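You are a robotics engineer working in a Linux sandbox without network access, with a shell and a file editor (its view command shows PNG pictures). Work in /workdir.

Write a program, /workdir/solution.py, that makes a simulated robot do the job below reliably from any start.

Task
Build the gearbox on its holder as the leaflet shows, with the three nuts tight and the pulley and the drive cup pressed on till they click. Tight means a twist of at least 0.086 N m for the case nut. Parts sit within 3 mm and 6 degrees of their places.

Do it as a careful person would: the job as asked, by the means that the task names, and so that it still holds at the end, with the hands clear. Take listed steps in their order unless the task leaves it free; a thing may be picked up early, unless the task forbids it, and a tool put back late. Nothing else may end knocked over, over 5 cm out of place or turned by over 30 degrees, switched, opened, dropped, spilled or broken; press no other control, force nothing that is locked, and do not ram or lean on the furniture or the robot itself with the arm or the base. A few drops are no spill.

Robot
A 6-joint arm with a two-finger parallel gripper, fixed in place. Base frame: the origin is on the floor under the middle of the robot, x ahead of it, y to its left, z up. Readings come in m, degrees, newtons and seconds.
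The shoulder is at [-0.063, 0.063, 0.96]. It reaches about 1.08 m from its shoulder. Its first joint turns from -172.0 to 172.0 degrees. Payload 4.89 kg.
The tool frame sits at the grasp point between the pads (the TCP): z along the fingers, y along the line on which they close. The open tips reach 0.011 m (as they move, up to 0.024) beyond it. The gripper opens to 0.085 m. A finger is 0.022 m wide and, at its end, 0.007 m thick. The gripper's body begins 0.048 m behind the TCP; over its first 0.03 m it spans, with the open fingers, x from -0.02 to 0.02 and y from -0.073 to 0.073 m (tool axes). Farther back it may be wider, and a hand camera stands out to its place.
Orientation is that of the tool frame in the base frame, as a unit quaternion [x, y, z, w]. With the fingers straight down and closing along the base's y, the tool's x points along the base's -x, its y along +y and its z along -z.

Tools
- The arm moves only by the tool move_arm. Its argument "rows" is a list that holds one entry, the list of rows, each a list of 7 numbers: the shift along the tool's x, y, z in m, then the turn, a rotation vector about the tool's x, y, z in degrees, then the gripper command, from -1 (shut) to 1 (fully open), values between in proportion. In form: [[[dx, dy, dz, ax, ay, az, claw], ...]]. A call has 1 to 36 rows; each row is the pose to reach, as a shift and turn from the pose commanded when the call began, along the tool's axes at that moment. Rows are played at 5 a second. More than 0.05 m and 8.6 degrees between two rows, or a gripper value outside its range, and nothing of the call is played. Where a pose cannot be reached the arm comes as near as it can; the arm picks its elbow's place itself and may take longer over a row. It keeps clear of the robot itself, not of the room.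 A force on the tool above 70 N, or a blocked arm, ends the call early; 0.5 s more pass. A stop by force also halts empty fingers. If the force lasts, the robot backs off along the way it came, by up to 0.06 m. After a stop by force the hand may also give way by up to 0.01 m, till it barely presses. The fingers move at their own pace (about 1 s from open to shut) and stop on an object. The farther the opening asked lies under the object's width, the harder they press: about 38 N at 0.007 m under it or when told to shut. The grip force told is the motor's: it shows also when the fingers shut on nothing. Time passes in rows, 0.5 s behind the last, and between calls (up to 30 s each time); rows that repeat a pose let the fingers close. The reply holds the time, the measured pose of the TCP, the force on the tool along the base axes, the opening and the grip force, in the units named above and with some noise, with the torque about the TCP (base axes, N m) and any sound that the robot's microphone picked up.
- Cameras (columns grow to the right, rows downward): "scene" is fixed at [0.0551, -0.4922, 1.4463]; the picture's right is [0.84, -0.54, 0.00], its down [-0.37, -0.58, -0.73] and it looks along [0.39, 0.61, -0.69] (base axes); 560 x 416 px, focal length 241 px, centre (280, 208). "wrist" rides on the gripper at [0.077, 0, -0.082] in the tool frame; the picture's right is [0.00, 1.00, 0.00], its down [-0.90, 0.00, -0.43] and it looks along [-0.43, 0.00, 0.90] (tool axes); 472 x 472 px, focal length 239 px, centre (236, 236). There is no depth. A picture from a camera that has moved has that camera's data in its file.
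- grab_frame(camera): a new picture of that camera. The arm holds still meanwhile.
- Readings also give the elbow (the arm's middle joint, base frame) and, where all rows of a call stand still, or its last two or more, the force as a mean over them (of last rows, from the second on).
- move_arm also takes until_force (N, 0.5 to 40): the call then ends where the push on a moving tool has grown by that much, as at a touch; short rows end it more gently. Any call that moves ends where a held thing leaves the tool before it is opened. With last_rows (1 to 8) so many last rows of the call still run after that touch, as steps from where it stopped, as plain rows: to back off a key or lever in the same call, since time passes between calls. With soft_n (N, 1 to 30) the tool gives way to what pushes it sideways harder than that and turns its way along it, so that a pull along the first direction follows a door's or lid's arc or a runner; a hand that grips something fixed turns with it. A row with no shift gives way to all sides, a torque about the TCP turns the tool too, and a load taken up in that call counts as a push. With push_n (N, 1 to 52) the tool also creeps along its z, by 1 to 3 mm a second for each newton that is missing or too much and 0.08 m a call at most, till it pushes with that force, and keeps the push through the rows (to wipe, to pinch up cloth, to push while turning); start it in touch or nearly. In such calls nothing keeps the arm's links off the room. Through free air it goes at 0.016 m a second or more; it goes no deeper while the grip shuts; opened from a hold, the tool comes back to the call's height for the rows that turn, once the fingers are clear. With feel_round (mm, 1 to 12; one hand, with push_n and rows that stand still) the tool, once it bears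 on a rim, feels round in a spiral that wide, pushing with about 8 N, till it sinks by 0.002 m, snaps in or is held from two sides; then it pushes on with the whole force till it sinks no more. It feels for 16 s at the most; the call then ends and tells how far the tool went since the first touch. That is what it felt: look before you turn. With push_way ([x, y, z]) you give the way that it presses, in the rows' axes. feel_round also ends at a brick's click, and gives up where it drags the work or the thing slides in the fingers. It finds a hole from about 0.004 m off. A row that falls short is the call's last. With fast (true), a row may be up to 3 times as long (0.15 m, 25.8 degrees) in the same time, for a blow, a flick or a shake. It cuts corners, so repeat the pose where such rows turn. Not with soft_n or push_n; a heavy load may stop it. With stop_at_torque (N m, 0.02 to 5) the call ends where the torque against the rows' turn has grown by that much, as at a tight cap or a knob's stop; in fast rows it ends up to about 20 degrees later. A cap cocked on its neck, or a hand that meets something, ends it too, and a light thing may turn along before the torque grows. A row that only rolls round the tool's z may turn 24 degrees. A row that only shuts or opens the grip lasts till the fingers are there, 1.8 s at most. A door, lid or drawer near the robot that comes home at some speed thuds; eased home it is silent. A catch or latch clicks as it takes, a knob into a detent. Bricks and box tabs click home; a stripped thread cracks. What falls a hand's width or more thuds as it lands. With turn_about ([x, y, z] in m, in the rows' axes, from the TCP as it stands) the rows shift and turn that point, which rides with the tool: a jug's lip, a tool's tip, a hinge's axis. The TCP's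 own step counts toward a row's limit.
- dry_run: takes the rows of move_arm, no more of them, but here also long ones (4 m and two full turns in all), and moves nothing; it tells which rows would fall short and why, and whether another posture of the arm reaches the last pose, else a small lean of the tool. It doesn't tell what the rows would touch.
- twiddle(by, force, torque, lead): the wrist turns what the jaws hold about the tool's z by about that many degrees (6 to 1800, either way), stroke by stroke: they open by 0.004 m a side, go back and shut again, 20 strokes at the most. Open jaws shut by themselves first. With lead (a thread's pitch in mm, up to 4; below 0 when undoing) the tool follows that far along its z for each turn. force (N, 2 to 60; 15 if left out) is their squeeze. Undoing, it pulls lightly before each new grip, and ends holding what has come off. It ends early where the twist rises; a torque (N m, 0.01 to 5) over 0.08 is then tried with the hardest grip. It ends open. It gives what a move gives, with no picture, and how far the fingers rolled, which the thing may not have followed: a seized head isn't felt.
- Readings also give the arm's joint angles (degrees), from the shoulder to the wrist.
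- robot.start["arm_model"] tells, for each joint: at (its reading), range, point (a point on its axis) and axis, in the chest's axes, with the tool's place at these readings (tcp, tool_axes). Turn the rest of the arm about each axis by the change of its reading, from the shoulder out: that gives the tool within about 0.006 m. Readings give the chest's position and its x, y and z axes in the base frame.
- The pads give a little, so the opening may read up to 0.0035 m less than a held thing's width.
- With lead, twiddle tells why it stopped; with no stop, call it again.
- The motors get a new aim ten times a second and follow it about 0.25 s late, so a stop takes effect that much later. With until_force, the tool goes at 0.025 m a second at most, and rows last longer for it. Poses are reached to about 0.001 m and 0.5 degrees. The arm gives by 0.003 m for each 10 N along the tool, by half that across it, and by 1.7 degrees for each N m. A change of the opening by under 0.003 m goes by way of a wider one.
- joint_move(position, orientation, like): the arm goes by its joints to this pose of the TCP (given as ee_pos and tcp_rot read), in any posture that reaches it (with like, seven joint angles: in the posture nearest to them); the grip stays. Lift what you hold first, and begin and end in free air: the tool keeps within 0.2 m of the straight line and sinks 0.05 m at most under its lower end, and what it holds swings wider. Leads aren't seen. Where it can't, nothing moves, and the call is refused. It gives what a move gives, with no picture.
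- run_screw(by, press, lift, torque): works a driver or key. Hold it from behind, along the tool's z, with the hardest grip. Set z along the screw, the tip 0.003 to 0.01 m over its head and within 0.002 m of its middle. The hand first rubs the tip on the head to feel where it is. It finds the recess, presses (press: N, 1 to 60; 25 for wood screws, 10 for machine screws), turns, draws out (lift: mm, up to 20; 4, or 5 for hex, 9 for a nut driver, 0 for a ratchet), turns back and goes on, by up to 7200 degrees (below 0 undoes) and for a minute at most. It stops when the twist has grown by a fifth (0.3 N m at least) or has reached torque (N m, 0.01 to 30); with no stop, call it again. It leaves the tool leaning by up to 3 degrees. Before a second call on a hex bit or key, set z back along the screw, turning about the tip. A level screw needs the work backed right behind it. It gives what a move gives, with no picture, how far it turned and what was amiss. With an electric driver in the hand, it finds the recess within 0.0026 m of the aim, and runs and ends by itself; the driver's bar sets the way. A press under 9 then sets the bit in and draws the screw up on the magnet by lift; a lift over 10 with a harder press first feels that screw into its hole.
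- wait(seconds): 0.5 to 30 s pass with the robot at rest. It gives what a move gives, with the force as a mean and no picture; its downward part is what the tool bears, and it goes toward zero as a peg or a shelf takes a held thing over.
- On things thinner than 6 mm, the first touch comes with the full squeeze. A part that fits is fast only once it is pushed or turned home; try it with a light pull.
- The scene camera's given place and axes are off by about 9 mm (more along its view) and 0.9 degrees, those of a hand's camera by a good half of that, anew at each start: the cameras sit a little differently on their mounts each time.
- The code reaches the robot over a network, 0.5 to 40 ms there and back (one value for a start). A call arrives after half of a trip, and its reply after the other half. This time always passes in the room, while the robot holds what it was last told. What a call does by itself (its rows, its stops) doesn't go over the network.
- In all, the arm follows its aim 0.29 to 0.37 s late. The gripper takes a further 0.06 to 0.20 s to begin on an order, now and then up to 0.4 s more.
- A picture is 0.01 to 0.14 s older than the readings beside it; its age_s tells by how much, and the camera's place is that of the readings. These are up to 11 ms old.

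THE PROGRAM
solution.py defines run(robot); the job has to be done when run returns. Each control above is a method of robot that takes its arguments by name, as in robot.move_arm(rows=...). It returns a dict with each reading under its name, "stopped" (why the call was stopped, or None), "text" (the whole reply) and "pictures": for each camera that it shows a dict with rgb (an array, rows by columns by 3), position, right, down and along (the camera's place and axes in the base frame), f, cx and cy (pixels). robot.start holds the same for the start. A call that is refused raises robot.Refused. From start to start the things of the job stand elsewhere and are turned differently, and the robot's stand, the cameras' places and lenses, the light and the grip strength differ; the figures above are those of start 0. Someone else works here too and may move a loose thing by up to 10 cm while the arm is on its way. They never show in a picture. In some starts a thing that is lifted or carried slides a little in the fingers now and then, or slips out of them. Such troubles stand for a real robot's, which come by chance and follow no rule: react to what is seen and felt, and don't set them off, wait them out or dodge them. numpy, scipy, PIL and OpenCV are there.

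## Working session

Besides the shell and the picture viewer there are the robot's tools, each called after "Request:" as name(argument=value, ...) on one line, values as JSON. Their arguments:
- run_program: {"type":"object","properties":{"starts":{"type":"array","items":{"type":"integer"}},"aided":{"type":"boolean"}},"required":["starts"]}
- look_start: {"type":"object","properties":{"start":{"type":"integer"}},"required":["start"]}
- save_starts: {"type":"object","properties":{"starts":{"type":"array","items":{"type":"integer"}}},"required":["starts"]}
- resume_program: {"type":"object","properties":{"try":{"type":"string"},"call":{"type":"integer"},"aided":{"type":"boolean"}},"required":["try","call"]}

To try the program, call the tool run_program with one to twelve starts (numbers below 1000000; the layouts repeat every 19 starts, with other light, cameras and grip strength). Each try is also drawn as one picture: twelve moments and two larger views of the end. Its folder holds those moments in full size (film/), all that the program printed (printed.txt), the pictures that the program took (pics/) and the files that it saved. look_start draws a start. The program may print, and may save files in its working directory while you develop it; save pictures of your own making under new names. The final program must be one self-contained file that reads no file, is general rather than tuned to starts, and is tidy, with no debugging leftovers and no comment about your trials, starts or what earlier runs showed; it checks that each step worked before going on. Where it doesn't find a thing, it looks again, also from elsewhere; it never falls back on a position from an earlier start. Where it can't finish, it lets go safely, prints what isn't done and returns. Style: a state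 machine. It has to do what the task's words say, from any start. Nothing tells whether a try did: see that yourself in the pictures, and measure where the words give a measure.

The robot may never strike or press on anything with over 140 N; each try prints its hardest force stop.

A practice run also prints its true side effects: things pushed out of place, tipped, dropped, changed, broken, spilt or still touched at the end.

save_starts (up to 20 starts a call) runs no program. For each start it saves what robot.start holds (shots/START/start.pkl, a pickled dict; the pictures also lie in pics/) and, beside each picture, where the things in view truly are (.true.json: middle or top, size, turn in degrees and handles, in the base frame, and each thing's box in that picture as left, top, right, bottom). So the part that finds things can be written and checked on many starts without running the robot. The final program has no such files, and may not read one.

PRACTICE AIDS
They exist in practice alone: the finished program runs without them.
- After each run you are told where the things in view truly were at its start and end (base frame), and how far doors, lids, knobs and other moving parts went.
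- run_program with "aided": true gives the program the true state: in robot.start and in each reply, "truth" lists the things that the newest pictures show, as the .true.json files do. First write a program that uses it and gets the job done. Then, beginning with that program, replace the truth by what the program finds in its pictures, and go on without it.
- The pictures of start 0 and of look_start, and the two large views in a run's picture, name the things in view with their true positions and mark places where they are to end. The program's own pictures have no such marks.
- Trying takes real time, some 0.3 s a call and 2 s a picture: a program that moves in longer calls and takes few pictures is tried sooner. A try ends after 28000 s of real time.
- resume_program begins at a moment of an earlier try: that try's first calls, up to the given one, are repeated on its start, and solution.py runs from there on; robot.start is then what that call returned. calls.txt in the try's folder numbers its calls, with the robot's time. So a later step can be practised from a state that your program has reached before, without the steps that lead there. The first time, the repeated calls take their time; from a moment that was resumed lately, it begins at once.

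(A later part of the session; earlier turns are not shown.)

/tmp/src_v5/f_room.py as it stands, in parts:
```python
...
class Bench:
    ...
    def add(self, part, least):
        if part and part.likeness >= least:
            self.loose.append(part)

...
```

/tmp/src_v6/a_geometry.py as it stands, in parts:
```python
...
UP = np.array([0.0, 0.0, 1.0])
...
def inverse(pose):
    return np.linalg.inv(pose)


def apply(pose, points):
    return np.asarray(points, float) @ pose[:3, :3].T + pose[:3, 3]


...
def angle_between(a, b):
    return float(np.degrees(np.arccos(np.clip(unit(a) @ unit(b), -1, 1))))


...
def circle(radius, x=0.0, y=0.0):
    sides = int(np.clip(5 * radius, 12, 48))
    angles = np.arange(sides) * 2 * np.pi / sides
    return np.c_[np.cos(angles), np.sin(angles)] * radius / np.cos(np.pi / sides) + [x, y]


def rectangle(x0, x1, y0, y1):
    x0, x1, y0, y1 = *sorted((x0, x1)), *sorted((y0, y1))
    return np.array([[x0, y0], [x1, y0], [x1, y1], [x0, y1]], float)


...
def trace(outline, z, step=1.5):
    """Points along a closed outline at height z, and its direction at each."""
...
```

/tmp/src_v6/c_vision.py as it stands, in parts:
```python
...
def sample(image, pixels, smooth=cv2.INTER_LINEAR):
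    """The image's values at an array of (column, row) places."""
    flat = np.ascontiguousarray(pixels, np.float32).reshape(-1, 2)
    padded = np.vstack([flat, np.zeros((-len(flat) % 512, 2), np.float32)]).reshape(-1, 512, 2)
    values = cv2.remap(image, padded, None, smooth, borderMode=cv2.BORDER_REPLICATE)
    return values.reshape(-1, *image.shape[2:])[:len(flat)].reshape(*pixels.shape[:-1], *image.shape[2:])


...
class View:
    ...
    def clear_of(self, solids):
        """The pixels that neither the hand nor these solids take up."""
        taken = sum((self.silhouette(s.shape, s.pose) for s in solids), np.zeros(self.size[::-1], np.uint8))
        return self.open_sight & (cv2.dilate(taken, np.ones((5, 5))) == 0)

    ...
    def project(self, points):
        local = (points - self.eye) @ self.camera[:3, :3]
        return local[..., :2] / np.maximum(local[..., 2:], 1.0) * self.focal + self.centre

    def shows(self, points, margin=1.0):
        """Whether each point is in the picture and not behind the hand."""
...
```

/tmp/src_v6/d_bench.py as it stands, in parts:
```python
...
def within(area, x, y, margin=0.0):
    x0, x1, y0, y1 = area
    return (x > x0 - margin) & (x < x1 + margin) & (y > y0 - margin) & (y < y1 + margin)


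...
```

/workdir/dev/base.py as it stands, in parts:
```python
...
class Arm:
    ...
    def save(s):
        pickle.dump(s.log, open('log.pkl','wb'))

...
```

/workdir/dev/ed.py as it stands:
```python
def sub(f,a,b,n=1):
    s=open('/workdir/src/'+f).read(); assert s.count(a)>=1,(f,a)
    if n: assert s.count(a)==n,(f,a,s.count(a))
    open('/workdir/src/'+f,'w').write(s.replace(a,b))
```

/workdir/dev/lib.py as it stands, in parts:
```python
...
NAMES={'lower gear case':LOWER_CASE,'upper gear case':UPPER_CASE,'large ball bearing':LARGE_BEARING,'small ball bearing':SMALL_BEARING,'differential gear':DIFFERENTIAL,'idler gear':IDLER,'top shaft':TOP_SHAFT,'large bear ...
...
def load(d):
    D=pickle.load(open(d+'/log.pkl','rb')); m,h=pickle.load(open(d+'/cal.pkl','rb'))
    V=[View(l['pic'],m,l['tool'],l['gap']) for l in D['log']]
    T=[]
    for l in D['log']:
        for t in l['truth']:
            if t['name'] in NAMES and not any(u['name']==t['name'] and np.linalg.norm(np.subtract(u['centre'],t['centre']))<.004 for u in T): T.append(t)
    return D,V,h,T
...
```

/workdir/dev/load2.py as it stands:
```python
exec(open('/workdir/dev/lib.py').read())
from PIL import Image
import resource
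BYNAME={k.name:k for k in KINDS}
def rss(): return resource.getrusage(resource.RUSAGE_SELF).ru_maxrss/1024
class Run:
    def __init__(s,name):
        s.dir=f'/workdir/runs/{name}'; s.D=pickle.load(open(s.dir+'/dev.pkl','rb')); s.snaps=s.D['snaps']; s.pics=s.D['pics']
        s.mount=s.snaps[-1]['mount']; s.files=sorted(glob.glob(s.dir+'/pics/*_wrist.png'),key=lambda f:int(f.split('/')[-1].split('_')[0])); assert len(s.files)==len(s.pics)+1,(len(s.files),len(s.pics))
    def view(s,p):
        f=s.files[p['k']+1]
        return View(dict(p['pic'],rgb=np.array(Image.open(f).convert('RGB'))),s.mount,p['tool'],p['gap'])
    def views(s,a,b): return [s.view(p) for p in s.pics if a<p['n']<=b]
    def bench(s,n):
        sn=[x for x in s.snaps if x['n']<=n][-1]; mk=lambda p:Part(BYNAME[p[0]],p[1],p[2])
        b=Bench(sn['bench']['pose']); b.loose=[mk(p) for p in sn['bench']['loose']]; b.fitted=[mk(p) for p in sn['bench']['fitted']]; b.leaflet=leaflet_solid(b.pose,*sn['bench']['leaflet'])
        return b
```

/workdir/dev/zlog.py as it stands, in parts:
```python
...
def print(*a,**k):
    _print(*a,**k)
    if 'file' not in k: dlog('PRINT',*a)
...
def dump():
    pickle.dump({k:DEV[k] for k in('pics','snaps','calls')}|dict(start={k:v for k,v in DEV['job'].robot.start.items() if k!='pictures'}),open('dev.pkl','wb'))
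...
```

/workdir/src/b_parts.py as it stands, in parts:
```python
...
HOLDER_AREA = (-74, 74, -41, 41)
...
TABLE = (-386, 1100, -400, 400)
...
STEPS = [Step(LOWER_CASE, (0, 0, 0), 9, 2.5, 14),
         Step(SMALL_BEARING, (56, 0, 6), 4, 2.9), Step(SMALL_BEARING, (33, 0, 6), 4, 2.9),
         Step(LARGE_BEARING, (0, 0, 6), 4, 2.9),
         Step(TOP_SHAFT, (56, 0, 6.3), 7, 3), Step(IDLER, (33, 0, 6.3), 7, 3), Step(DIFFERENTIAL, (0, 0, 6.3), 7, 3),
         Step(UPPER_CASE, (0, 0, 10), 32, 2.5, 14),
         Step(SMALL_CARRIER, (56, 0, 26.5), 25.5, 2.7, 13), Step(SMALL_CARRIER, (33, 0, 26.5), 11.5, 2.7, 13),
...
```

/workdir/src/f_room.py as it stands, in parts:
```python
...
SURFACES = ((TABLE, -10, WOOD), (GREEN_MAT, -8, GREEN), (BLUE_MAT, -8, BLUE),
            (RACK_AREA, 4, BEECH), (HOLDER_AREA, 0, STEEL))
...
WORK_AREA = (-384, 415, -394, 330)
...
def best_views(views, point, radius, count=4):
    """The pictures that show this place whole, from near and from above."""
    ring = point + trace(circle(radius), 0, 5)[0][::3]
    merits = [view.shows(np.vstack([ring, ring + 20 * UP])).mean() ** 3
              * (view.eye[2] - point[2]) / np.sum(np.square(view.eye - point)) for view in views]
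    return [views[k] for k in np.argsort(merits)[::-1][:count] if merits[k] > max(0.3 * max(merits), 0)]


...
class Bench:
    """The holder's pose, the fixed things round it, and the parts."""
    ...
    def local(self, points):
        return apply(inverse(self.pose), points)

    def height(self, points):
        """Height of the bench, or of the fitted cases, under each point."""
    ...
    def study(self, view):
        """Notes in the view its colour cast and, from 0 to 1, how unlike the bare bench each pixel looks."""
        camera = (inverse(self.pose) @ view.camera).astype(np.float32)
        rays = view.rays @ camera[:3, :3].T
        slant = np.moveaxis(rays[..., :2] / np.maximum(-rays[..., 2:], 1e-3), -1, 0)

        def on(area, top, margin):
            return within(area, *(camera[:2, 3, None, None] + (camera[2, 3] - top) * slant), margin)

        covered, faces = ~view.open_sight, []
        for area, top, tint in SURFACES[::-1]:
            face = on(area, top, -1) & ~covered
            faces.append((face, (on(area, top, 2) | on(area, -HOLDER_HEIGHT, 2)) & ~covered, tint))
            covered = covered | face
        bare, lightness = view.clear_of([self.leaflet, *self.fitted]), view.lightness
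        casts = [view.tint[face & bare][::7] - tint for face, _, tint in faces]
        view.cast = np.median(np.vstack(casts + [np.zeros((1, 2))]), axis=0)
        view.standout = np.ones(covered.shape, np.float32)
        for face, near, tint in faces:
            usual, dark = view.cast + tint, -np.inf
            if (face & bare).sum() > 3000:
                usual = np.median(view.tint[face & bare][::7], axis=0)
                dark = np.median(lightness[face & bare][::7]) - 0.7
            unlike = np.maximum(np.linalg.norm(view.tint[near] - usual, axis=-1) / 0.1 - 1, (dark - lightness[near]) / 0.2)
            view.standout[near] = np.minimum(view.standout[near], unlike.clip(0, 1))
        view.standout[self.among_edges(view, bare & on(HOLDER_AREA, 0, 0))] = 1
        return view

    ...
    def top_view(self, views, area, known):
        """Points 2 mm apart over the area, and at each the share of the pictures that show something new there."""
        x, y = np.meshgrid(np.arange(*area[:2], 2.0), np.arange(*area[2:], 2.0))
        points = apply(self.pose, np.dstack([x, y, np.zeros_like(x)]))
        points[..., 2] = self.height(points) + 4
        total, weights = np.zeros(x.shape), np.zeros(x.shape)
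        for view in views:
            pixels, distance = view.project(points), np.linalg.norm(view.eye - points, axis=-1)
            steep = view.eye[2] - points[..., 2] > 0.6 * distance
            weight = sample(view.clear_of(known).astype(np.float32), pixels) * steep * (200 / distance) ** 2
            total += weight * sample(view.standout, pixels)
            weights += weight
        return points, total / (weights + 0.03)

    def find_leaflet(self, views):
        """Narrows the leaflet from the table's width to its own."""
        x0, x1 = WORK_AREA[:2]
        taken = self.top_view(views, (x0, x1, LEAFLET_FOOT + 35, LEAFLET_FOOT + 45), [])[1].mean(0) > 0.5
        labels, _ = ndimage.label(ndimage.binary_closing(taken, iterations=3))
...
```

```bash
cd /workdir; cat > /tmp/l.py <<'EOF'
exec(open('/workdir/dev/load2.py').read())
for name in sys.argv[1:]:
    R=Run(name); print(name)
    prev=None
    for sn in R.snaps:
        if not sn.get('bench'): continue
        b=R.bench(sn['n'])
        from collections import Counter
        c=Counter(p.kind.name for p in b.loose+b.fitted); need=Counter(s.kind.name for s in STEPS)
        key=(tuple(sorted((c-need).items())),tuple(sorted((need-c).items())))
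        if key!=prev and len(b.loose)>5:
            print('  ',sn['n'],sn['state'],'extra',key[0],'missing',key[1],[(p.kind.name,b.local(p.middle).round(),round(p.lean),round(float(p.likeness),2)) for p in b.loose if p.kind.name in dict(key[0])])
        prev=key
EOF
python /tmp/l.py 024_start164 024_start165 024_start167 | cut -c1-330
```

```text
024_start164
   56 CHOOSE extra () missing (('top shaft', 1),) []
   71 INSERT extra () missing (('lower case', 1), ('top shaft', 1)) []
   96 CHOOSE extra (('drive cup', 1),) missing (('top shaft', 1),) [('drive cup', array([-28.,  89.,   5.]), 0, 1.08), ('drive cup', array([-30., -54.,  -2.]), 91, 0.6)]
   108 SET_ASIDE extra (('drive cup', 1),) missing (('lower case', 1), ('top shaft', 1)) [('drive cup', array([-28.,  89.,   5.]), 0, 1.08), ('drive cup', array([-30., -54.,  -2.]), 91, 0.6)]
   115 CHOOSE extra (('drive cup', 1),) missing (('top shaft', 1),) [('drive cup', array([-28.,  89.,   5.]), 0, 1.08), ('drive cup', array([-30., -54.,  -2.]), 91, 0.6)]
   152 INSERT extra (('drive cup', 1),) missing (('lower case', 1), ('top shaft', 1)) [('drive cup', array([-28.,  89.,   5.]), 0, 1.08), ('drive cup', array([-30., -54.,  -2.]), 91, 0.6)]
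   177 CHOOSE extra () missing (('top shaft', 1),) []
   188 SET_ASIDE extra () missing (('lower case', 1), ('top shaft', 1)) []
   207 CHOOSE extra (('small bearing', 1),) missing (('top shaft', 1),) [('small bearing', array([-160., -216.,   -2.]), 88, 0.6), ('small bearing', array([  55., -180.,   -7.]), 0, 1.08), ('small bearing', array([-100.,   44.,   -5.]), 0, 0.99)]
024_start165
   56 CHOOSE extra () missing () []
   74 INSERT extra () missing (('lower case', 1),) []
   93 CHOOSE extra () missing () []
   105 SET_ASIDE extra () missing (('idler gear', 1),) []
   112 LOOK_AROUND extra () missing () []
   143 SET_ASIDE extra () missing (('lower case', 1),) []
   150 CHOOSE extra () missing () []
   176 INSERT extra () missing (('lower case', 1),) []
   392 CHOOSE extra (('small bearing', 1),) missing (('lower case', 1),) [('small bearing', array([-72., -75.,  -5.]), 0, 1.13), ('small bearing', array([-42., 158.,  -5.]), 0, 1.03), ('small bearing', array([-218.,  126.,    0.]), 90, 0.61)]
024_start167
   57 CHOOSE extra () missing () []
   71 INSERT extra () missing (('lower case', 1),) []
   90 CHOOSE extra () missing () []
   108 SET_ASIDE extra () missing (('lower case', 1),) []
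   115 CHOOSE extra () missing () []
   135 INSERT extra () missing (('lower case', 1),) []
   159 CHOOSE extra () missing (('upper case', 1),) []
```

```bash
cd /workdir; cat dev/t_survey.py; cat > /tmp/l2.py <<'EOF'
exec(open('/workdir/dev/load2.py').read())
import os
L=[]
for d in sorted(glob.glob('/workdir/runs/02[34]_*')):
    name=os.path.basename(d)
    try: D=pickle.load(open(d+'/dev.pkl','rb'))
    except Exception as e: continue
    seen=set()
    for sn in D['snaps']:
        if not sn.get('bench'): continue
        for p in sn['bench']['loose']:
            key=(p[0],round(float(p[2]),4))
            if key not in seen and p[2]<0.85: L.append((round(float(p[2]),2),p[0],name,sn['n'],round(angle_between(p[1][:3,2],UP)),apply(inverse(sn['bench']['pose']),p[1][:3,3]).round().tolist()))
            seen.add(key)
for l in sorted(L): print(l)
EOF
python /tmp/l2.py
```

```text
exec(open('/workdir/dev/load2.py').read())
import os
def one(name,show=False):
    R=Run(name); n=[s['n'] for s in R.snaps if s['state']=='CHOOSE'][0]; n0=[s['n'] for s in R.snaps if s['state']=='SURVEY'][0]
    b=Bench(R.bench(n).pose); V=R.views(n0,n); t0=time.time()
    for v in V: b.study(v)
    b.find_leaflet(V); b.find_parts(V,WORK_AREA); k=len(b.loose); b.find_on_holder(V)
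    T={}
    for p in R.pics:
        if n0<p['n']<=n:
            for t in p['truth'] or []:
                if t['name'] in NAMES: T[(t['name'],tuple(np.round(t['centre'],2)))]=t
    out=[]
    for i,p in enumerate(b.loose):
        c=[np.linalg.norm(np.multiply(t['centre'],1000)-p.middle) for t in T.values() if NAMES[t['name']] is p.kind]
        e=min(c,default=99); on=within(HOLDER_AREA,*b.local(p.middle)[:2],10)
        if on or e>2.5 or i>=k or p.likeness<0.72: out.append(f"{'HOLDER ' if on else ''}{'LATE ' if i>=k else ''}{p.kind.name} {b.local(p.middle).round()} lean {p.lean:.0f} like {p.likeness:.2f} e {e:.1f}")
    print(name,len(b.loose),'missing',[k.name for k in b.missing()],'; '.join(out),f'{time.time()-t0:.0f}s',flush=True)
for name in sys.argv[1:]:
    try: one(name)
    except Exception as e: print(name,'ERR',repr(e)[:100])
(0.6, 'drive cup', '024_start164', 96, 91, [-30.0, -41.0, -2.0])
(0.6, 'idler gear', '023_start132', 56, 0, [34.0, 6.0, 0.0])
(0.6, 'idler gear', '023_start151', 56, 0, [34.0, 6.0, 0.0])
(0.6, 'small bearing', '024_start164', 207, 88, [-163.0, -216.0, -2.0])
(0.61, 'small bearing', '024_start165', 392, 90, [-218.0, 129.0, 0.0])
(0.62, 'large bearing', '023_start128', 305, 81, [33.0, -27.0, 9.0])
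(0.62, 'large bearing', '023_start128', 369, 93, [36.0, -20.0, 11.0])
(0.62, 'large bearing', '023_start128', 463, 92, [36.0, -20.0, 11.0])
(0.62, 'large bearing', '023_start128', 558, 93, [32.0, -21.0, 15.0])
(0.63, 'belt pulley', '024_start155', 526, 0, [14.0, -141.0, -10.0])
(0.63, 'idler gear', '024_start165', 195, 91, [-72.0, -157.0, 3.0])
(0.63, 'large bearing', '023_start128', 413, 87, [34.0, -26.0, 11.0])
(0.64, 'small bearing', '023_start128', 128, 0, [30.0, 0.0, 10.0])
(0.64, 'small bearing', '023_start130', 56, 0, [-83.0, -35.0, -8.0])
(0.65, 'small bearing', '023_start128', 413, 0, [30.0, -0.0, 10.0])
(0.66, 'large bearing', '023_start128', 233, 98, [37.0, -20.0, 11.0])
(0.66, 'small bearing', '023_start128', 210, 0, [27.0, -10.0, 10.0])
(0.67, 'top shaft', '024_start153', 99, 105, [-3.0, -99.0, 5.0])
(0.68, 'idler gear', '024_start165', 329, 90, [-72.0, -157.0, 3.0])
(0.68, 'idler gear', '024_start165', 392, 91, [-52.0, -145.0, 3.0])
(0.68, 'top shaft', '023_start128', 653, 0, [152.0, 26.0, -8.0])
(0.69, 'large bearing', '023_start128', 258, 82, [34.0, -26.0, 10.0])
(0.69, 'lower case', '024_start162', 236, 2, [-42.0, -54.0, -2.0])
(0.69, 'top shaft', '024_start153', 163, 106, [-3.0, -100.0, 4.0])
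(0.69, 'top shaft', '024_start155', 56, 0, [-28.0, 99.0, -8.0])
(0.7, 'idler gear', '024_start165', 93, 126, [-83.0, -50.0, 12.0])
(0.7, 'top shaft', '023_start132', 56, 0, [-99.0, 177.0, -8.0])
(0.7, 'top shaft', '024_start155', 93, 0, [-27.0, 99.0, -8.0])
(0.7, 'top shaft', '024_start155', 148, 0, [-28.0, 99.0, -8.0])
(0.71, 'top shaft', '023_start128', 693, 0, [152.0, 26.0, -8.0])
(0.71, 'top shaft', '023_start151', 56, 0, [-99.0, 177.0, -8.0])
(0.71, 'top shaft', '024_start152', 294, 0, [-20.0, 118.0, -8.0])
(0.71, 'upper case', '024_start158', 561, 4, [89.0, 15.0, -0.0])
(0.72, 'idler gear', '024_start165', 131, 90, [-72.0, -157.0, 3.0])
(0.72, 'lower case', '024_start155', 148, 3, [-63.0, -61.0, -5.0])
(0.72, 'small bearing', '023_start128', 282, 0, [25.0, -14.0, 10.0])
(0.72, 'top shaft', '023_start116', 118, 0, [-42.0, 91.0, -8.0])
(0.72, 'top shaft', '023_start128', 305, 0, [152.0, 26.0, -8.0])
(0.72, 'top shaft', '024_start152', 97, 0, [-20.0, 118.0, -8.0])
(0.72, 'top shaft', '024_start152', 168, 0, [-20.0, 118.0, -8.0])
(0.72, 'top shaft', '024_start152', 231, 0, [-20.0, 118.0, -8.0])
(0.72, 'top shaft', '024_start169', 56, 0, [122.0, -58.0, -8.0])
(0.73, 'lower case', '024_start155', 93, 7, [-59.0, -35.0, 3.0])
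(0.73, 'top shaft', '023_start128', 233, 0, [152.0, 26.0, -8.0])
(0.73, 'top shaft', '023_start128', 463, 0, [152.0, 26.0, -8.0])
(0.74, 'case nut', '023_start119', 56, 0, [-42.0, -52.0, -8.0])
(0.74, 'idler gear', '024_start165', 266, 89, [-72.0, -157.0, 2.0])
(0.74, 'top shaft', '023_start128', 345, 0, [152.0, 26.0, -8.0])
(0.74, 'top shaft', '024_start156', 371, 104, [30.0, -84.0, 5.0])
(0.75, 'differential gear', '023_start130', 56, 29, [-86.0, -46.0, -6.0])
(0.75, 'top shaft', '023_start128', 162, 0, [152.0, 26.0, -8.0])
(0.75, 'top shaft', '023_start128', 282, 0, [152.0, 26.0, -8.0])
(0.75, 'top shaft', '023_start128', 413, 0, [152.0, 26.0, -8.0])
(0.75, 'top shaft', '023_start128', 558, 0, [152.0, 26.0, -8.0])
(0.75, 'top shaft', '024_start169', 142, 0, [122.0, -58.0, -8.0])
(0.76, 'top shaft', '023_start128', 128, 0, [152.0, 26.0, -8.0])
(0.76, 'top shaft', '023_start128', 369, 0, [152.0, 26.0, -8.0])
(0.76, 'top shaft', '023_start128', 517, 0, [151.0, 26.0, -8.0])
(0.77, 'differential gear', '023_start119', 56, 0, [-43.0, -40.0, 0.0])
(0.77, 'top shaft', '023_start116', 57, 0, [-42.0, 91.0, -8.0])
(0.77, 'top shaft', '023_start130', 236, 0, [88.0, 137.0, -8.0])
(0.78, 'top shaft', '023_start117', 56, 0, [-28.0, 99.0, -8.0])
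(0.78, 'top shaft', '023_start128', 56, 0, [151.0, 26.0, -8.0])
(0.78, 'top shaft', '023_start128', 734, 0, [151.0, 26.0, -8.0])
(0.79, 'top shaft', '023_start119', 56, 0, [28.0, -3.0, -0.0])
(0.79, 'top shaft', '023_start128', 599, 0, [151.0, 26.0, -8.0])
(0.79, 'top shaft', '024_start158', 56, 0, [-189.0, 49.0, -8.0])
(0.8, 'small bearing', '024_start156', 161, 86, [62.0, -69.0, -0.0])
(0.8, 'top shaft', '023_start123', 56, 0, [-155.0, 161.0, -8.0])
(0.8, 'top shaft', '023_start128', 210, 0, [151.0, 26.0, -8.0])
(0.8, 'top shaft', '024_start160', 56, 0, [-110.0, 13.0, -8.0])
(0.8, 'upper case', '024_start156', 138, 10, [20.0, -75.0, -4.0])
(0.81, 'differential gear', '023_start138', 56, 0, [-42.0, -40.0, 0.0])
(0.81, 'idler gear', '023_start128', 599, 0, [-309.0, -64.0, -10.0])
(0.81, 'small bearing', '023_start128', 233, 0, [25.0, -12.0, 10.0])
(0.81, 'top shaft', '023_start125', 56, 0, [-37.0, 130.0, -8.0])
(0.81, 'top shaft', '023_start129', 57, 0, [185.0, 46.0, -8.0])
(0.81, 'top shaft', '023_start138', 96, 0, [28.0, -3.0, 0.0])
(0.81, 'top shaft', '024_start152', 271, 0, [-20.0, 118.0, -8.0])
(0.81, 'top shaft', '024_start167', 57, 0, [185.0, 45.0, -8.0])
(0.82, 'differential gear', '023_start130', 236, 29, [-86.0, -46.0, -5.0])
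(0.82, 'top shaft', '023_start138', 56, 0, [28.0, -3.0, 0.0])
(0.82, 'top shaft', '024_start152', 145, 0, [-20.0, 118.0, -8.0])
(0.82, 'top shaft', '024_start162', 56, 0, [198.0, 128.0, -8.0])
(0.82, 'top shaft', '024_start162', 236, 0, [198.0, 128.0, -8.0])
(0.83, 'idler gear', '023_start128', 734, 0, [-309.0, -64.0, -10.0])
(0.83, 'top shaft', '024_start152', 208, 0, [-19.0, 118.0, -8.0])
(0.83, 'top shaft', '024_start162', 173, 0, [198.0, 128.0, -8.0])
(0.83, 'upper case', '024_start153', 549, 6, [7.0, -50.0, -1.0])
(0.84, 'differential gear', '023_start125', 56, 0, [44.0, -10.0, 0.0])
(0.84, 'differential gear', '024_start165', 392, 30, [-230.0, 134.0, -5.0])
(0.84, 'lower case', '024_start153', 163, 7, [-69.0, -41.0, -2.0])
(0.84, 'top shaft', '023_start124', 56, 0, [198.0, 128.0, -8.0])
(0.85, 'idler gear', '024_start155', 56, 0, [86.0, 148.0, -8.0])
```

```bash
cd /workdir; (python dev/t_survey.py 024_start164 023_start132 023_start130 > /tmp/a.txt 2>&1 &); python dev/t_survey.py 023_start119 023_start138 024_start155; sleep 20; cat /tmp/a.txt
```

```text
023_start119 17 missing [] HOLDER differential gear [-43. -40.  23.] lean 0 like 0.77 e 0.8; HOLDER top shaft [28. -3. 22.] lean 0 like 0.79 e 0.9; case nut [-42. -52.  -0.] lean 0 like 0.74 e 65.5; HOLDER LATE small bearing [29. -1.  3.] lean 0 like 0.92 e 86.7 80s
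023_start138 17 missing [] drive cup [ 399. -389.   -1.] lean 88 like 0.66 e 374.1; HOLDER differential gear [-42. -40.  23.] lean 0 like 0.81 e 0.6; HOLDER top shaft [28. -3. 23.] lean 0 like 0.82 e 0.7; HOLDER LATE small bearing [29. -1.  3.] lean 0 like 0.93 e 86.7 84s
024_start155 16 missing [] top shaft [-28.  99.  15.] lean 0 like 0.69 e 0.9 70s
024_start164 15 missing ['top shaft']  80s
023_start132 16 missing [] HOLDER idler gear [34.  6. 16.] lean 0 like 0.60 e 0.9; top shaft [-99. 177.  15.] lean 0 like 0.70 e 1.3 88s
```

```bash
cd /workdir; cat > dev/t_survey2.py <<'EOF'
exec(open('/workdir/dev/load2.py').read())
name=sys.argv[1]; cx,cy=map(float,sys.argv[2:4]) if len(sys.argv)>2 else (0,0)
R=Run(name); n=[s['n'] for s in R.snaps if s['state']=='CHOOSE'][0]; n0=[s['n'] for s in R.snaps if s['state']=='SURVEY'][0]
b=R.bench(n); V=R.views(n0,n)
T={}
for p in R.pics:
    if n0<p['n']<=n:
        for t in p['truth'] or []:
            if t['name'] in NAMES: T[(t['name'],tuple(np.round(t['centre'],2)))]=t
for t in T.values():
    c=np.multiply(t['centre'],1000); e=min([np.linalg.norm(c-p.middle) for p in b.loose if p.kind is NAMES[t['name']]],default=99)
    if e>2.5 or np.hypot(*b.local(c)[:2]-[cx,cy])<70: print('true',t['name'],b.local(c).round(),round(e,1))
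for p in b.loose:
    if np.hypot(*b.local(p.middle)[:2]-[cx,cy])<70: print('listed',p.kind.name,b.local(p.middle).round(),round(p.lean),round(p.likeness,2))
pt=apply(b.pose,[cx,cy,0]); ims=[]
for v in V: b.study(v)
for v in best_views(V,pt,30,6):
    q=v.project(pt).round().astype(int); x0,y0=np.clip(q-60,0,352)
    a=v.image[y0:y0+120,x0:x0+120]; s=np.repeat((255*v.standout[y0:y0+120,x0:x0+120]).astype(np.uint8)[...,None],3,2)
    ims.append(cv2.resize(np.vstack([a,s]),None,fx=2.5,fy=2.5,interpolation=cv2.INTER_CUBIC))
Image.fromarray(np.hstack(ims)).save('/tmp/sv.png')
EOF
python dev/t_survey2.py 023_start119 -42 -45; cat /tmp/a.txt; grep -v "^ " runs/023_start119/printed.txt | head -30
```

```text
true differential gear [-42. -40.  23.] 0.8
true small ball bearing [-40. -53.  -5.] 86.7
true case nut [-102.  -28.    0.] 0.7
listed differential gear [-43. -40.  23.] 0 0.77
listed case nut [-102.  -28.   -1.] 0 1.18
listed case nut [-42. -52.  -0.] 0 0.74
024_start164 15 missing ['top shaft']  80s
023_start132 16 missing [] HOLDER idler gear [34.  6. 16.] lean 0 like 0.60 e 0.9; top shaft [-99. 177.  15.] lean 0 like 0.70 e 1.3 88s
pick: the differential gear is not where it was
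The gearbox is built.
```

View /tmp/sv.png

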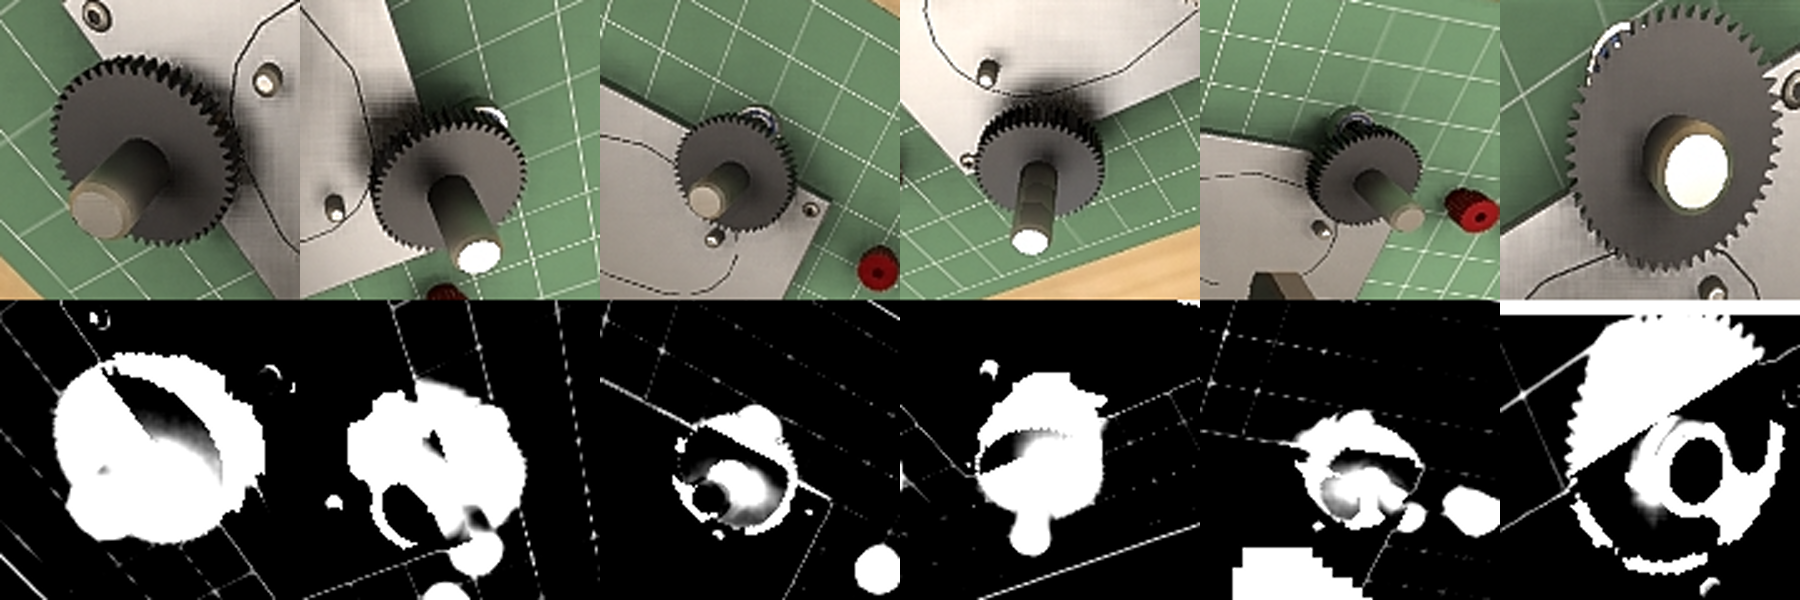

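```bash
cd /workdir; python dev/t_survey2.py 024_start164 500 500 2>&1 | grep true; cat /tmp/a.txt | tail -1
```

```text
true top shaft [-159. -188.   13.] 99
023_start132 16 missing [] HOLDER idler gear [34.  6. 16.] lean 0 like 0.60 e 0.9; top shaft [-99. 177.  15.] lean 0 like 0.70 e 1.3 88s
```

```bash
cd /workdir; python dev/t_survey2.py 024_start164 -159 -188 2>&1 | tail -4;  cat /tmp/a.txt | tail -1
```

```text
true top shaft [-159. -188.   13.] 99
023_start130 16 missing ['top shaft'] HOLDER small bearing [-83. -35.  -5.] lean 0 like 0.64 e 116.4 120s
```

View /tmp/sv.png

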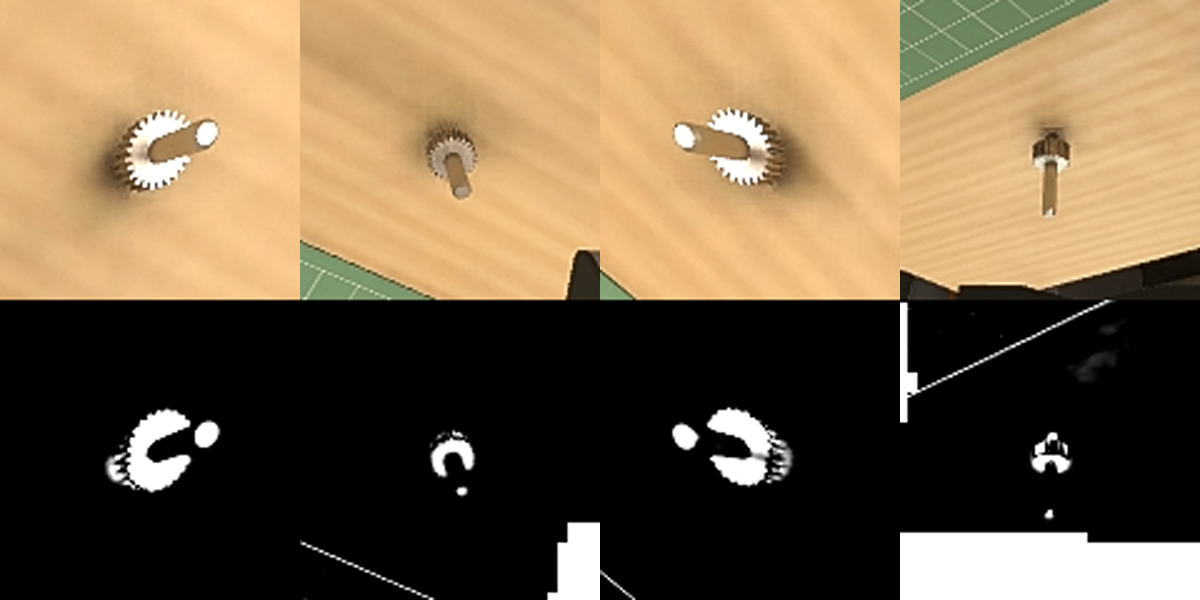

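```bash
cd /workdir; ls -d runs/02[1-4]_* | wc -l; cat > dev/t_blob.py <<'EOF'
exec(open('/workdir/dev/load2.py').read())
import os
def top_view(self, views, area, known, hs):
    x, y = np.meshgrid(np.arange(*area[:2], 2.0), np.arange(*area[2:], 2.0))
    base = apply(self.pose, np.dstack([x, y, np.zeros_like(x)])); base[...,2]=self.height(base); out=[]
    clear=[v.clear_of(known).astype(np.float32) for v in views]
    for h in hs:
        points=base+h*UP; total, weights = np.zeros(x.shape), np.zeros(x.shape)
        for view,c in zip(views,clear):
            pixels, distance = view.project(points), np.linalg.norm(view.eye - points, axis=-1)
            steep = view.eye[2] - points[..., 2] > 0.6 * distance
            weight = sample(c, pixels) * steep * (200 / distance) ** 2
            total += weight * sample(view.standout, pixels); weights += weight
        out.append((total / (weights + 0.03)).astype(np.float32))
    return base,out
for name in sys.argv[1:]:
    name=os.path.basename(name)
    try:
        R=Run(name); n=[s['n'] for s in R.snaps if s['state']=='CHOOSE'][0]; n0=[s['n'] for s in R.snaps if s['state']=='SURVEY'][0]
    except Exception as e: print(name,'ERR'); continue
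    b=Bench(R.bench(n).pose); b.leaflet=R.bench(n).leaflet; V=R.views(n0,n)
    for v in V: b.study(v)
    T={}
    for p in R.pics:
        if n0<p['n']<=n:
            for t in p['truth'] or []:
                if t['name'] in NAMES: T[(t['name'],tuple(np.round(t['centre'],2)))]=t
    base,S=top_view(b,V,WORK_AREA,[b.leaflet],(4,9,14))
    pickle.dump(dict(S=[s.astype(np.float16) for s in S],T=[(NAMES[t['name']].name,b.local(np.multiply(t['centre'],1000))) for t in T.values()]),open(f'/tmp/blob/{name}.pkl','wb'))
EOF
mkdir -p /tmp/blob; L=$(ls -d runs/02[1-4]_*); A=$(echo "$L" | head -24); B=$(echo "$L" | tail -n +25); time ( python dev/t_blob.py $A & python dev/t_blob.py $B; wait ); ls /tmp/blob | wc -l
```

```text
48
48
real	1m22.984s
user	2m41.180s
sys	0m2.468s
```

```bash
cd /workdir; cat > /tmp/b2.py <<'EOF'
exec(open('/workdir/dev/load2.py').read())
from collections import defaultdict
F=[(f,pickle.load(open(f,'rb'))) for f in sorted(glob.glob('/tmp/blob/*.pkl'))]
x,y=np.meshgrid(np.arange(*WORK_AREA[:2],2.0),np.arange(*WORK_AREA[2:],2.0))
for label,fn,th in (('4',lambda S:S[0],0.45),('9',lambda S:S[1],0.45),('max4,14',lambda S:np.maximum(S[0],S[2]),0.45),('max4,9,14',lambda S:np.max(S,0),0.45),('4 th.35',lambda S:S[0],0.35)):
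    rad=defaultdict(list); off=defaultdict(list); false=0; out=0
    for f,D in F:
        share=fn([s.astype(np.float32) for s in D['S']])
        blobs=ndimage.binary_fill_holes(cv2.GaussianBlur(share,(0,0),1.25)>th)
        depths=2*ndimage.distance_transform_edt(np.pad(blobs,1))[1:-1,1:-1]; labels,number=ndimage.label(blobs); seeds=[]
        for k,sl in enumerate(ndimage.find_objects(labels)):
            d=depths[sl]*(labels[sl]==k+1); r=d.max(); m=d>r-0.5; seeds.append((x[sl][m].mean(),y[sl][m].mean(),r))
        seeds=np.array(seeds); used=set()
        for name,c in D['T']:
            dist=np.hypot(*(seeds[:,:2]-c[:2]).T); near=np.flatnonzero(dist<max(14,BYNAME[name].radius+8))
            used|=set(near)
            if within(HOLDER_AREA,*c[:2],15): continue
            k=near[seeds[near,2].argmax()] if len(near) else None
            rad[name].append(0 if k is None else seeds[k,2]); off[name].append(0 if k is None else dist[k])
        false+=sum(1 for k in range(len(seeds)) if k not in used and seeds[k,2]>4.5)
    print(label,'false',false)
    for n in rad:
        r=np.sort(rad[n]); K=BYNAME[n]; print(f'   {n:18s} [{0.55*K.radius:.1f},{1.5*K.radius+5:.1f}] low',r[:4].round(1),'med',np.median(r).round(1),'high',r[-2:].round(1),'off',np.sort(off[n])[-3:].round())
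EOF
python /tmp/b2.py | grep -v "case \|carrier\|pulley"
```

```text
4 false 137
   differential gear  [10.7,34.2] low [15.2 18.4 18.9 18.9] med 19.7 high [21.5 22. ] off [6. 6. 7.]
   idler gear         [7.3,24.8] low [10.  10.8 10.8 11.3] med 14.1 high [16.1 16.1] off [5. 5. 5.]
   large bearing      [6.6,23.0] low [ 0.   0.  10.2 10.8] med 12.0 high [12.6 12.8] off [2. 2. 2.]
   small bearing      [4.4,17.0] low [6.  6.3 7.2 7.2] med 8.0 high [8.5 8.9] off [2. 3. 3.]
   top shaft          [5.2,19.1] low [4.  4.5 5.7 7.2] med 8.9 high [10.8 10.8] off [6. 6. 8.]
   drive cup          [4.8,18.1] low [8.  8.2 8.5 8.5] med 10.0 high [10.2 10.2] off [2. 3. 3.]
9 false 176
   differential gear  [10.7,34.2] low [16.1 17.9 18.4 18.9] med 20.0 high [21.5 21.5] off [6. 7. 7.]
   idler gear         [7.3,24.8] low [11.7 12.6 12.6 12.6] med 15.2 high [16.1 16.1] off [3. 4. 4.]
   large bearing      [6.6,23.0] low [ 0.   0.  10.8 11.3] med 12.0 high [12.8 12.8] off [2. 2. 2.]
   small bearing      [4.4,17.0] low [6.  6.3 6.3 7.2] med 8.0 high [8.5 8.5] off [3. 3. 3.]
   top shaft          [5.2,19.1] low [4.  8.  8.  8.2] med 10.0 high [10.8 10.8] off [4. 4. 5.]
   drive cup          [4.8,18.1] low [8.2 8.2 8.2 8.5] med 10.0 high [11.3 11.3] off [2. 2. 3.]
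max4,14 false 186
   differential gear  [10.7,34.2] low [18.  19.7 19.7 19.8] med 21.5 high [22.4 22.4] off [5. 6. 7.]
   idler gear         [7.3,24.8] low [12.8 13.4 13.4 14. ] med 15.6 high [17.1 17.1] off [3. 4. 4.]
   large bearing      [6.6,23.0] low [ 0.   0.  11.3 11.7] med 12.8 high [14.1 14.1] off [2. 2. 2.]
   small bearing      [4.4,17.0] low [7.2 7.2 7.2 7.2] med 8.2 high [10. 10.] off [2. 2. 2.]
   top shaft          [5.2,19.1] low [ 7.2  8.9 10.  10. ] med 10.8 high [11.7 11.7] off [4. 4. 4.]
   drive cup          [4.8,18.1] low [8.2 8.5 8.9 8.9] med 10.1 high [11.7 12. ] off [2. 2. 3.]
max4,9,14 false 197
   differential gear  [10.7,34.2] low [18.  19.7 19.7 19.8] med 21.5 high [22.4 22.4] off [6. 6. 7.]
   idler gear         [7.3,24.8] low [13.4 13.4 14.  14. ] med 16.0 high [17.1 17.1] off [3. 3. 4.]
   large bearing      [6.6,23.0] low [ 0.   0.  11.3 11.7] med 13.4 high [14.1 14.4] off [2. 2. 2.]
   small bearing      [4.4,17.0] low [7.2 8.  8.  8. ] med 8.5 high [10. 10.] off [2. 2. 3.]
   top shaft          [5.2,19.1] low [ 7.2 10.  10.  10. ] med 11.3 high [11.7 12.2] off [3. 3. 4.]
   drive cup          [4.8,18.1] low [8.2 8.5 8.9 8.9] med 10.5 high [12. 12.] off [2. 2. 2.]
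4 th.35 false 144
   differential gear  [10.7,34.2] low [16.1 19.7 19.7 19.7] med 20.9 high [23.3 23.3] off [7. 7. 9.]
   idler gear         [7.3,24.8] low [12.  12.6 13.4 14. ] med 15.6 high [17.9 17.9] off [6. 6. 6.]
   large bearing      [6.6,23.0] low [ 0.   0.  11.3 11.3] med 12.6 high [13.4 14. ] off [2. 3. 3.]
   small bearing      [4.4,17.0] low [7.2 8.  8.  8. ] med 8.5 high [10. 10.] off [2. 2. 2.]
   top shaft          [5.2,19.1] low [5.7 8.2 8.9 8.9] med 10.8 high [12.  12.6] off [6. 7. 7.]
   drive cup          [4.8,18.1] low [10. 10. 10. 10.] med 10.8 high [11.7 11.7] off [3. 3. 4.]
```

```bash
cd /workdir; cat > /tmp/e2.py <<'EOF'
exec(open('/workdir/dev/ed.py').read())
sub('f_room.py','''        """Points 2 mm apart over the area, and at each the share of the pictures that show something new there."""
        x, y = np.meshgrid(np.arange(*area[:2], 2.0), np.arange(*area[2:], 2.0))
        points = apply(self.pose, np.dstack([x, y, np.zeros_like(x)]))
        points[..., 2] = self.height(points) + 4
        total, weights = np.zeros(x.shape), np.zeros(x.shape)
        for view in views:
            pixels, distance = view.project(points), np.linalg.norm(view.eye - points, axis=-1)
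            steep = view.eye[2] - points[..., 2] > 0.6 * distance
            weight = sample(view.clear_of(known).astype(np.float32), pixels) * steep * (200 / distance) ** 2
            total += weight * sample(view.standout, pixels)
            weights += weight
        return points, total / (weights + 0.03)
''','''        """Points 2 mm apart over the area, and at each the share of the pictures that show something new there.

        The pictures are laid over each other at two heights: that of the low parts, and that of the gears' faces.
        """
        x, y = np.meshgrid(np.arange(*area[:2], 2.0), np.arange(*area[2:], 2.0))
        ground = apply(self.pose, np.dstack([x, y, np.zeros_like(x)]))
        ground[..., 2] = self.height(ground)
        points = np.stack([ground + 4 * UP, ground + 14 * UP])
        total, weights = np.zeros((2, *points.shape[:-1]))
        for view in views:
            pixels, distance = view.project(points), np.linalg.norm(view.eye - points, axis=-1)
            steep = view.eye[2] - points[..., 2] > 0.6 * distance
            weight = sample(view.clear_of(known).astype(np.float32), pixels) * steep * (200 / distance) ** 2
            total += weight * sample(view.standout, pixels)
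            weights += weight
        return points[0], (total / (weights + 0.03)).max(0)
''')
EOF
python /tmp/e2.py; python dev/mk.py --final; L=$(ls -d runs/02[1-4]_* | xargs -n1 basename); A=$(echo "$L" | awk 'NR%2==0'); B=$(echo "$L" | awk 'NR%2==1'); (OMP_NUM_THREADS=1 python dev/t_survey.py $A > /tmp/sa.txt 2>&1 &) ; (OMP_NUM_THREADS=1 python dev/t_survey.py $B > /tmp/sb.txt 2>&1 &); sleep 400; cat /tmp/sa.txt /tmp/sb.txt | cut -c1-300
```

```text
021_start77 18 missing [] drive cup [ 400. -389.   -1.] lean 92 like 0.75 e 479.6; drive cup [ 374. -389.   -1.] lean 92 like 0.94 e 466.9 95s
021_start82 16 missing []  130s
021_start84 17 missing [] small bearing [ 50. 212.  -1.] lean 79 like 0.61 e 195.1 104s
021_start76 16 missing []  135s
021_start80 16 missing []  101s
021_start83 17 missing [] drive cup [-169. -388.   -1.] lean 89 like 0.80 e 558.3 102s
```

```bash
cd /workdir; python dev/t_survey2.py 021_start77 374 -389 2>&1 | tail -4; grep -n "WORK_AREA =" /tmp/src_v4/f_room.py
```

```text
12:WORK_AREA = (-384, 415, -370, 330)
```

View /tmp/sv.png

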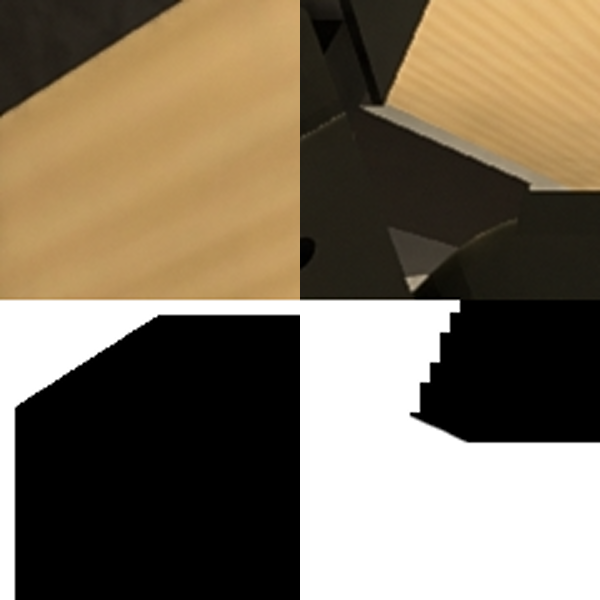

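```bash
cd /workdir; pkill -f t_survey.py; cat > /tmp/e3.py <<'EOF'
exec(open('/workdir/dev/ed.py').read())
sub('f_room.py','''        view.standout = np.ones(covered.shape, np.float32)
''','''        view.standout = on(*SURFACES[0][:2], -4).astype(np.float32)
''')
EOF
python /tmp/e3.py; python dev/mk.py --final; cat /tmp/sa.txt /tmp/sb.txt | cut -c1-200| tail -3; L=$(ls -d runs/02[1-4]_* | xargs -n1 basename); A=$(echo "$L" | awk 'NR%2==0'); B=$(echo "$L" | awk 'NR%2==1'); (OMP_NUM_THREADS=1 python dev/t_survey.py $A > /tmp/sa.txt 2>&1 &) ; (OMP_NUM_THREADS=1 python dev/t_survey.py $B > /tmp/sb.txt 2>&1 &); sleep 500; cat /tmp/sa.txt /tmp/sb.txt | cut -c1-300
```

```text
021_start76 16 missing []  135s
021_start80 16 missing []  101s
021_start83 17 missing [] drive cup [-169. -388.   -1.] lean 89 like 0.80 e 558.3 102s
021_start77 18 missing [] drive cup [ 400. -389.   -1.] lean 92 like 0.70 e 479.6; drive cup [ 374. -389.   -1.] lean 92 like 0.94 e 466.9 94s
021_start82 16 missing []  104s
021_start84 17 missing [] small bearing [ 50. 212.  -1.] lean 79 like 0.61 e 195.1 96s
021_start87 16 missing [] HOLDER differential gear [ 44. -10.  23.] lean 0 like 0.86 e 1.0 122s
021_start76 16 missing []  129s
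021_start80 17 missing [] idler gear [-360. -378.    2.] lean 119 like 0.62 e 242.5 83s
021_start83 17 missing [] drive cup [-169. -388.   -1.] lean 89 like 0.79 e 558.3 104s
021_start86 16 missing []  103s
```

```bash
cd /workdir; pkill -f t_survey.py; cat > /tmp/v3.py <<'EOF'
exec(open('/workdir/dev/load2.py').read())
ims=[]
for name,cx,cy in (('021_start77',374,-389),('021_start83',-169,-388),('021_start80',-360,-378)):
    R=Run(name); n=[s['n'] for s in R.snaps if s['state']=='CHOOSE'][0]; n0=[s['n'] for s in R.snaps if s['state']=='SURVEY'][0]
    b=R.bench(n); V=R.views(n0,n); pt=apply(b.pose,[cx,cy,0]); v=best_views(V,pt,13)[0]; b.study(v); print(len(best_views(V,pt,13)))
    im=v.image.copy()
    for q in v.project(apply(b.pose,trace(rectangle(*TABLE),-10,3)[0])).round().astype(int):
        if 0<=q[0]<472 and 0<=q[1]<472: im[q[1],q[0]]=(255,0,0)
    cv2.circle(im,tuple(map(int,v.project(pt))),10,(0,255,255))
    ims.append(np.vstack([im,np.repeat((255*v.standout).astype(np.uint8)[...,None],3,2)]))
Image.fromarray(np.hstack(ims)).save('/tmp/sv.png')
EOF
python /tmp/v3.py
```

```text
2
1
1
```

View /tmp/sv.png

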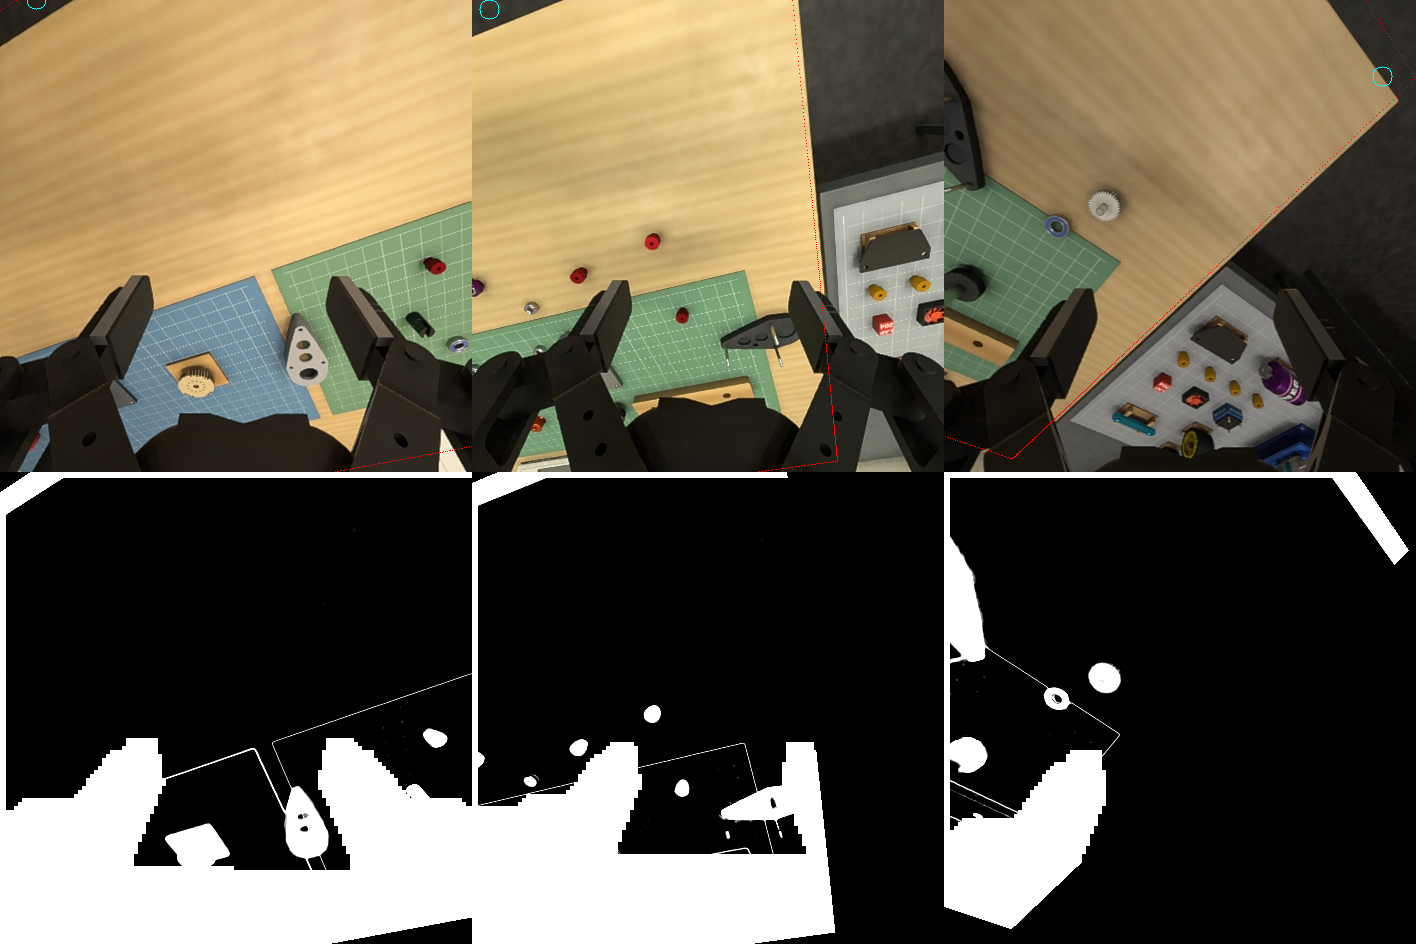

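```bash
cd /workdir; cat > /tmp/v4.py <<'EOF'
exec(open('/workdir/dev/load2.py').read())
for name in ('021_start77','021_start83','021_start80','023_start116','023_start117','023_start123','024_start162','024_start160'):
    R=Run(name); n=[s['n'] for s in R.snaps if s['state']=='CHOOSE'][0]; n0=[s['n'] for s in R.snaps if s['state']=='SURVEY'][0]
    b=R.bench(n); V=R.views(n0,n); E=[]; X=[]
    for v in V:
        L=v.lightness
        for x in range(-350,400,50):
            ys=np.arange(-420,-340,0.5); P=apply(b.pose,np.c_[np.full(len(ys),x),ys,np.full(len(ys),-10)])
            if v.shows(P[40:]).all():
                g=np.gradient(sample(L,v.project(P)))*v.shows(P); E.append(ys[g.argmax()]) if g.max()>0.08 else None
        for y in range(-350,-150,50):
            xs=np.arange(-420,-340,0.5); P=apply(b.pose,np.c_[xs,np.full(len(xs),y),np.full(len(xs),-10)])
            if v.shows(P[40:]).all():
                g=np.gradient(sample(L,v.project(P)))*v.shows(P); X.append(xs[g.argmax()]) if g.max()>0.08 else None
    print(name,len(E),np.percentile(E,[10,50,90]) if E else None,len(X),np.percentile(X,[10,50,90]) if X else None)
EOF
python /tmp/v4.py
```

```text
021_start77 8 [-397.3 -388.5 -384.5] 8 [-391.85 -390.   -389.5 ]
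021_start83 14 [-386.35 -385.   -384.  ] 3 [-390.9 -390.5 -390.1]
021_start80 8 [-387.45 -386.   -384.05] 7 [-392.9 -391.  -390.3]
023_start116 24 [-387.85 -385.   -384.5 ] 4 [-390.5  -390.25 -389.65]
023_start117 10 [-386.1  -384.75 -384.  ] 7 [-389.5 -389.5 -389. ]
023_start123 6 [-387.5 -385.  -383.5] 7 [-391.  -390.5 -389.5]
024_start162 10 [-386.05 -384.75 -384.  ] 8 [-390.  -389.5 -389.5]
024_start160 8 [-391.65 -388.75 -384.  ] 6 [-391.5  -391.   -390.25]
```

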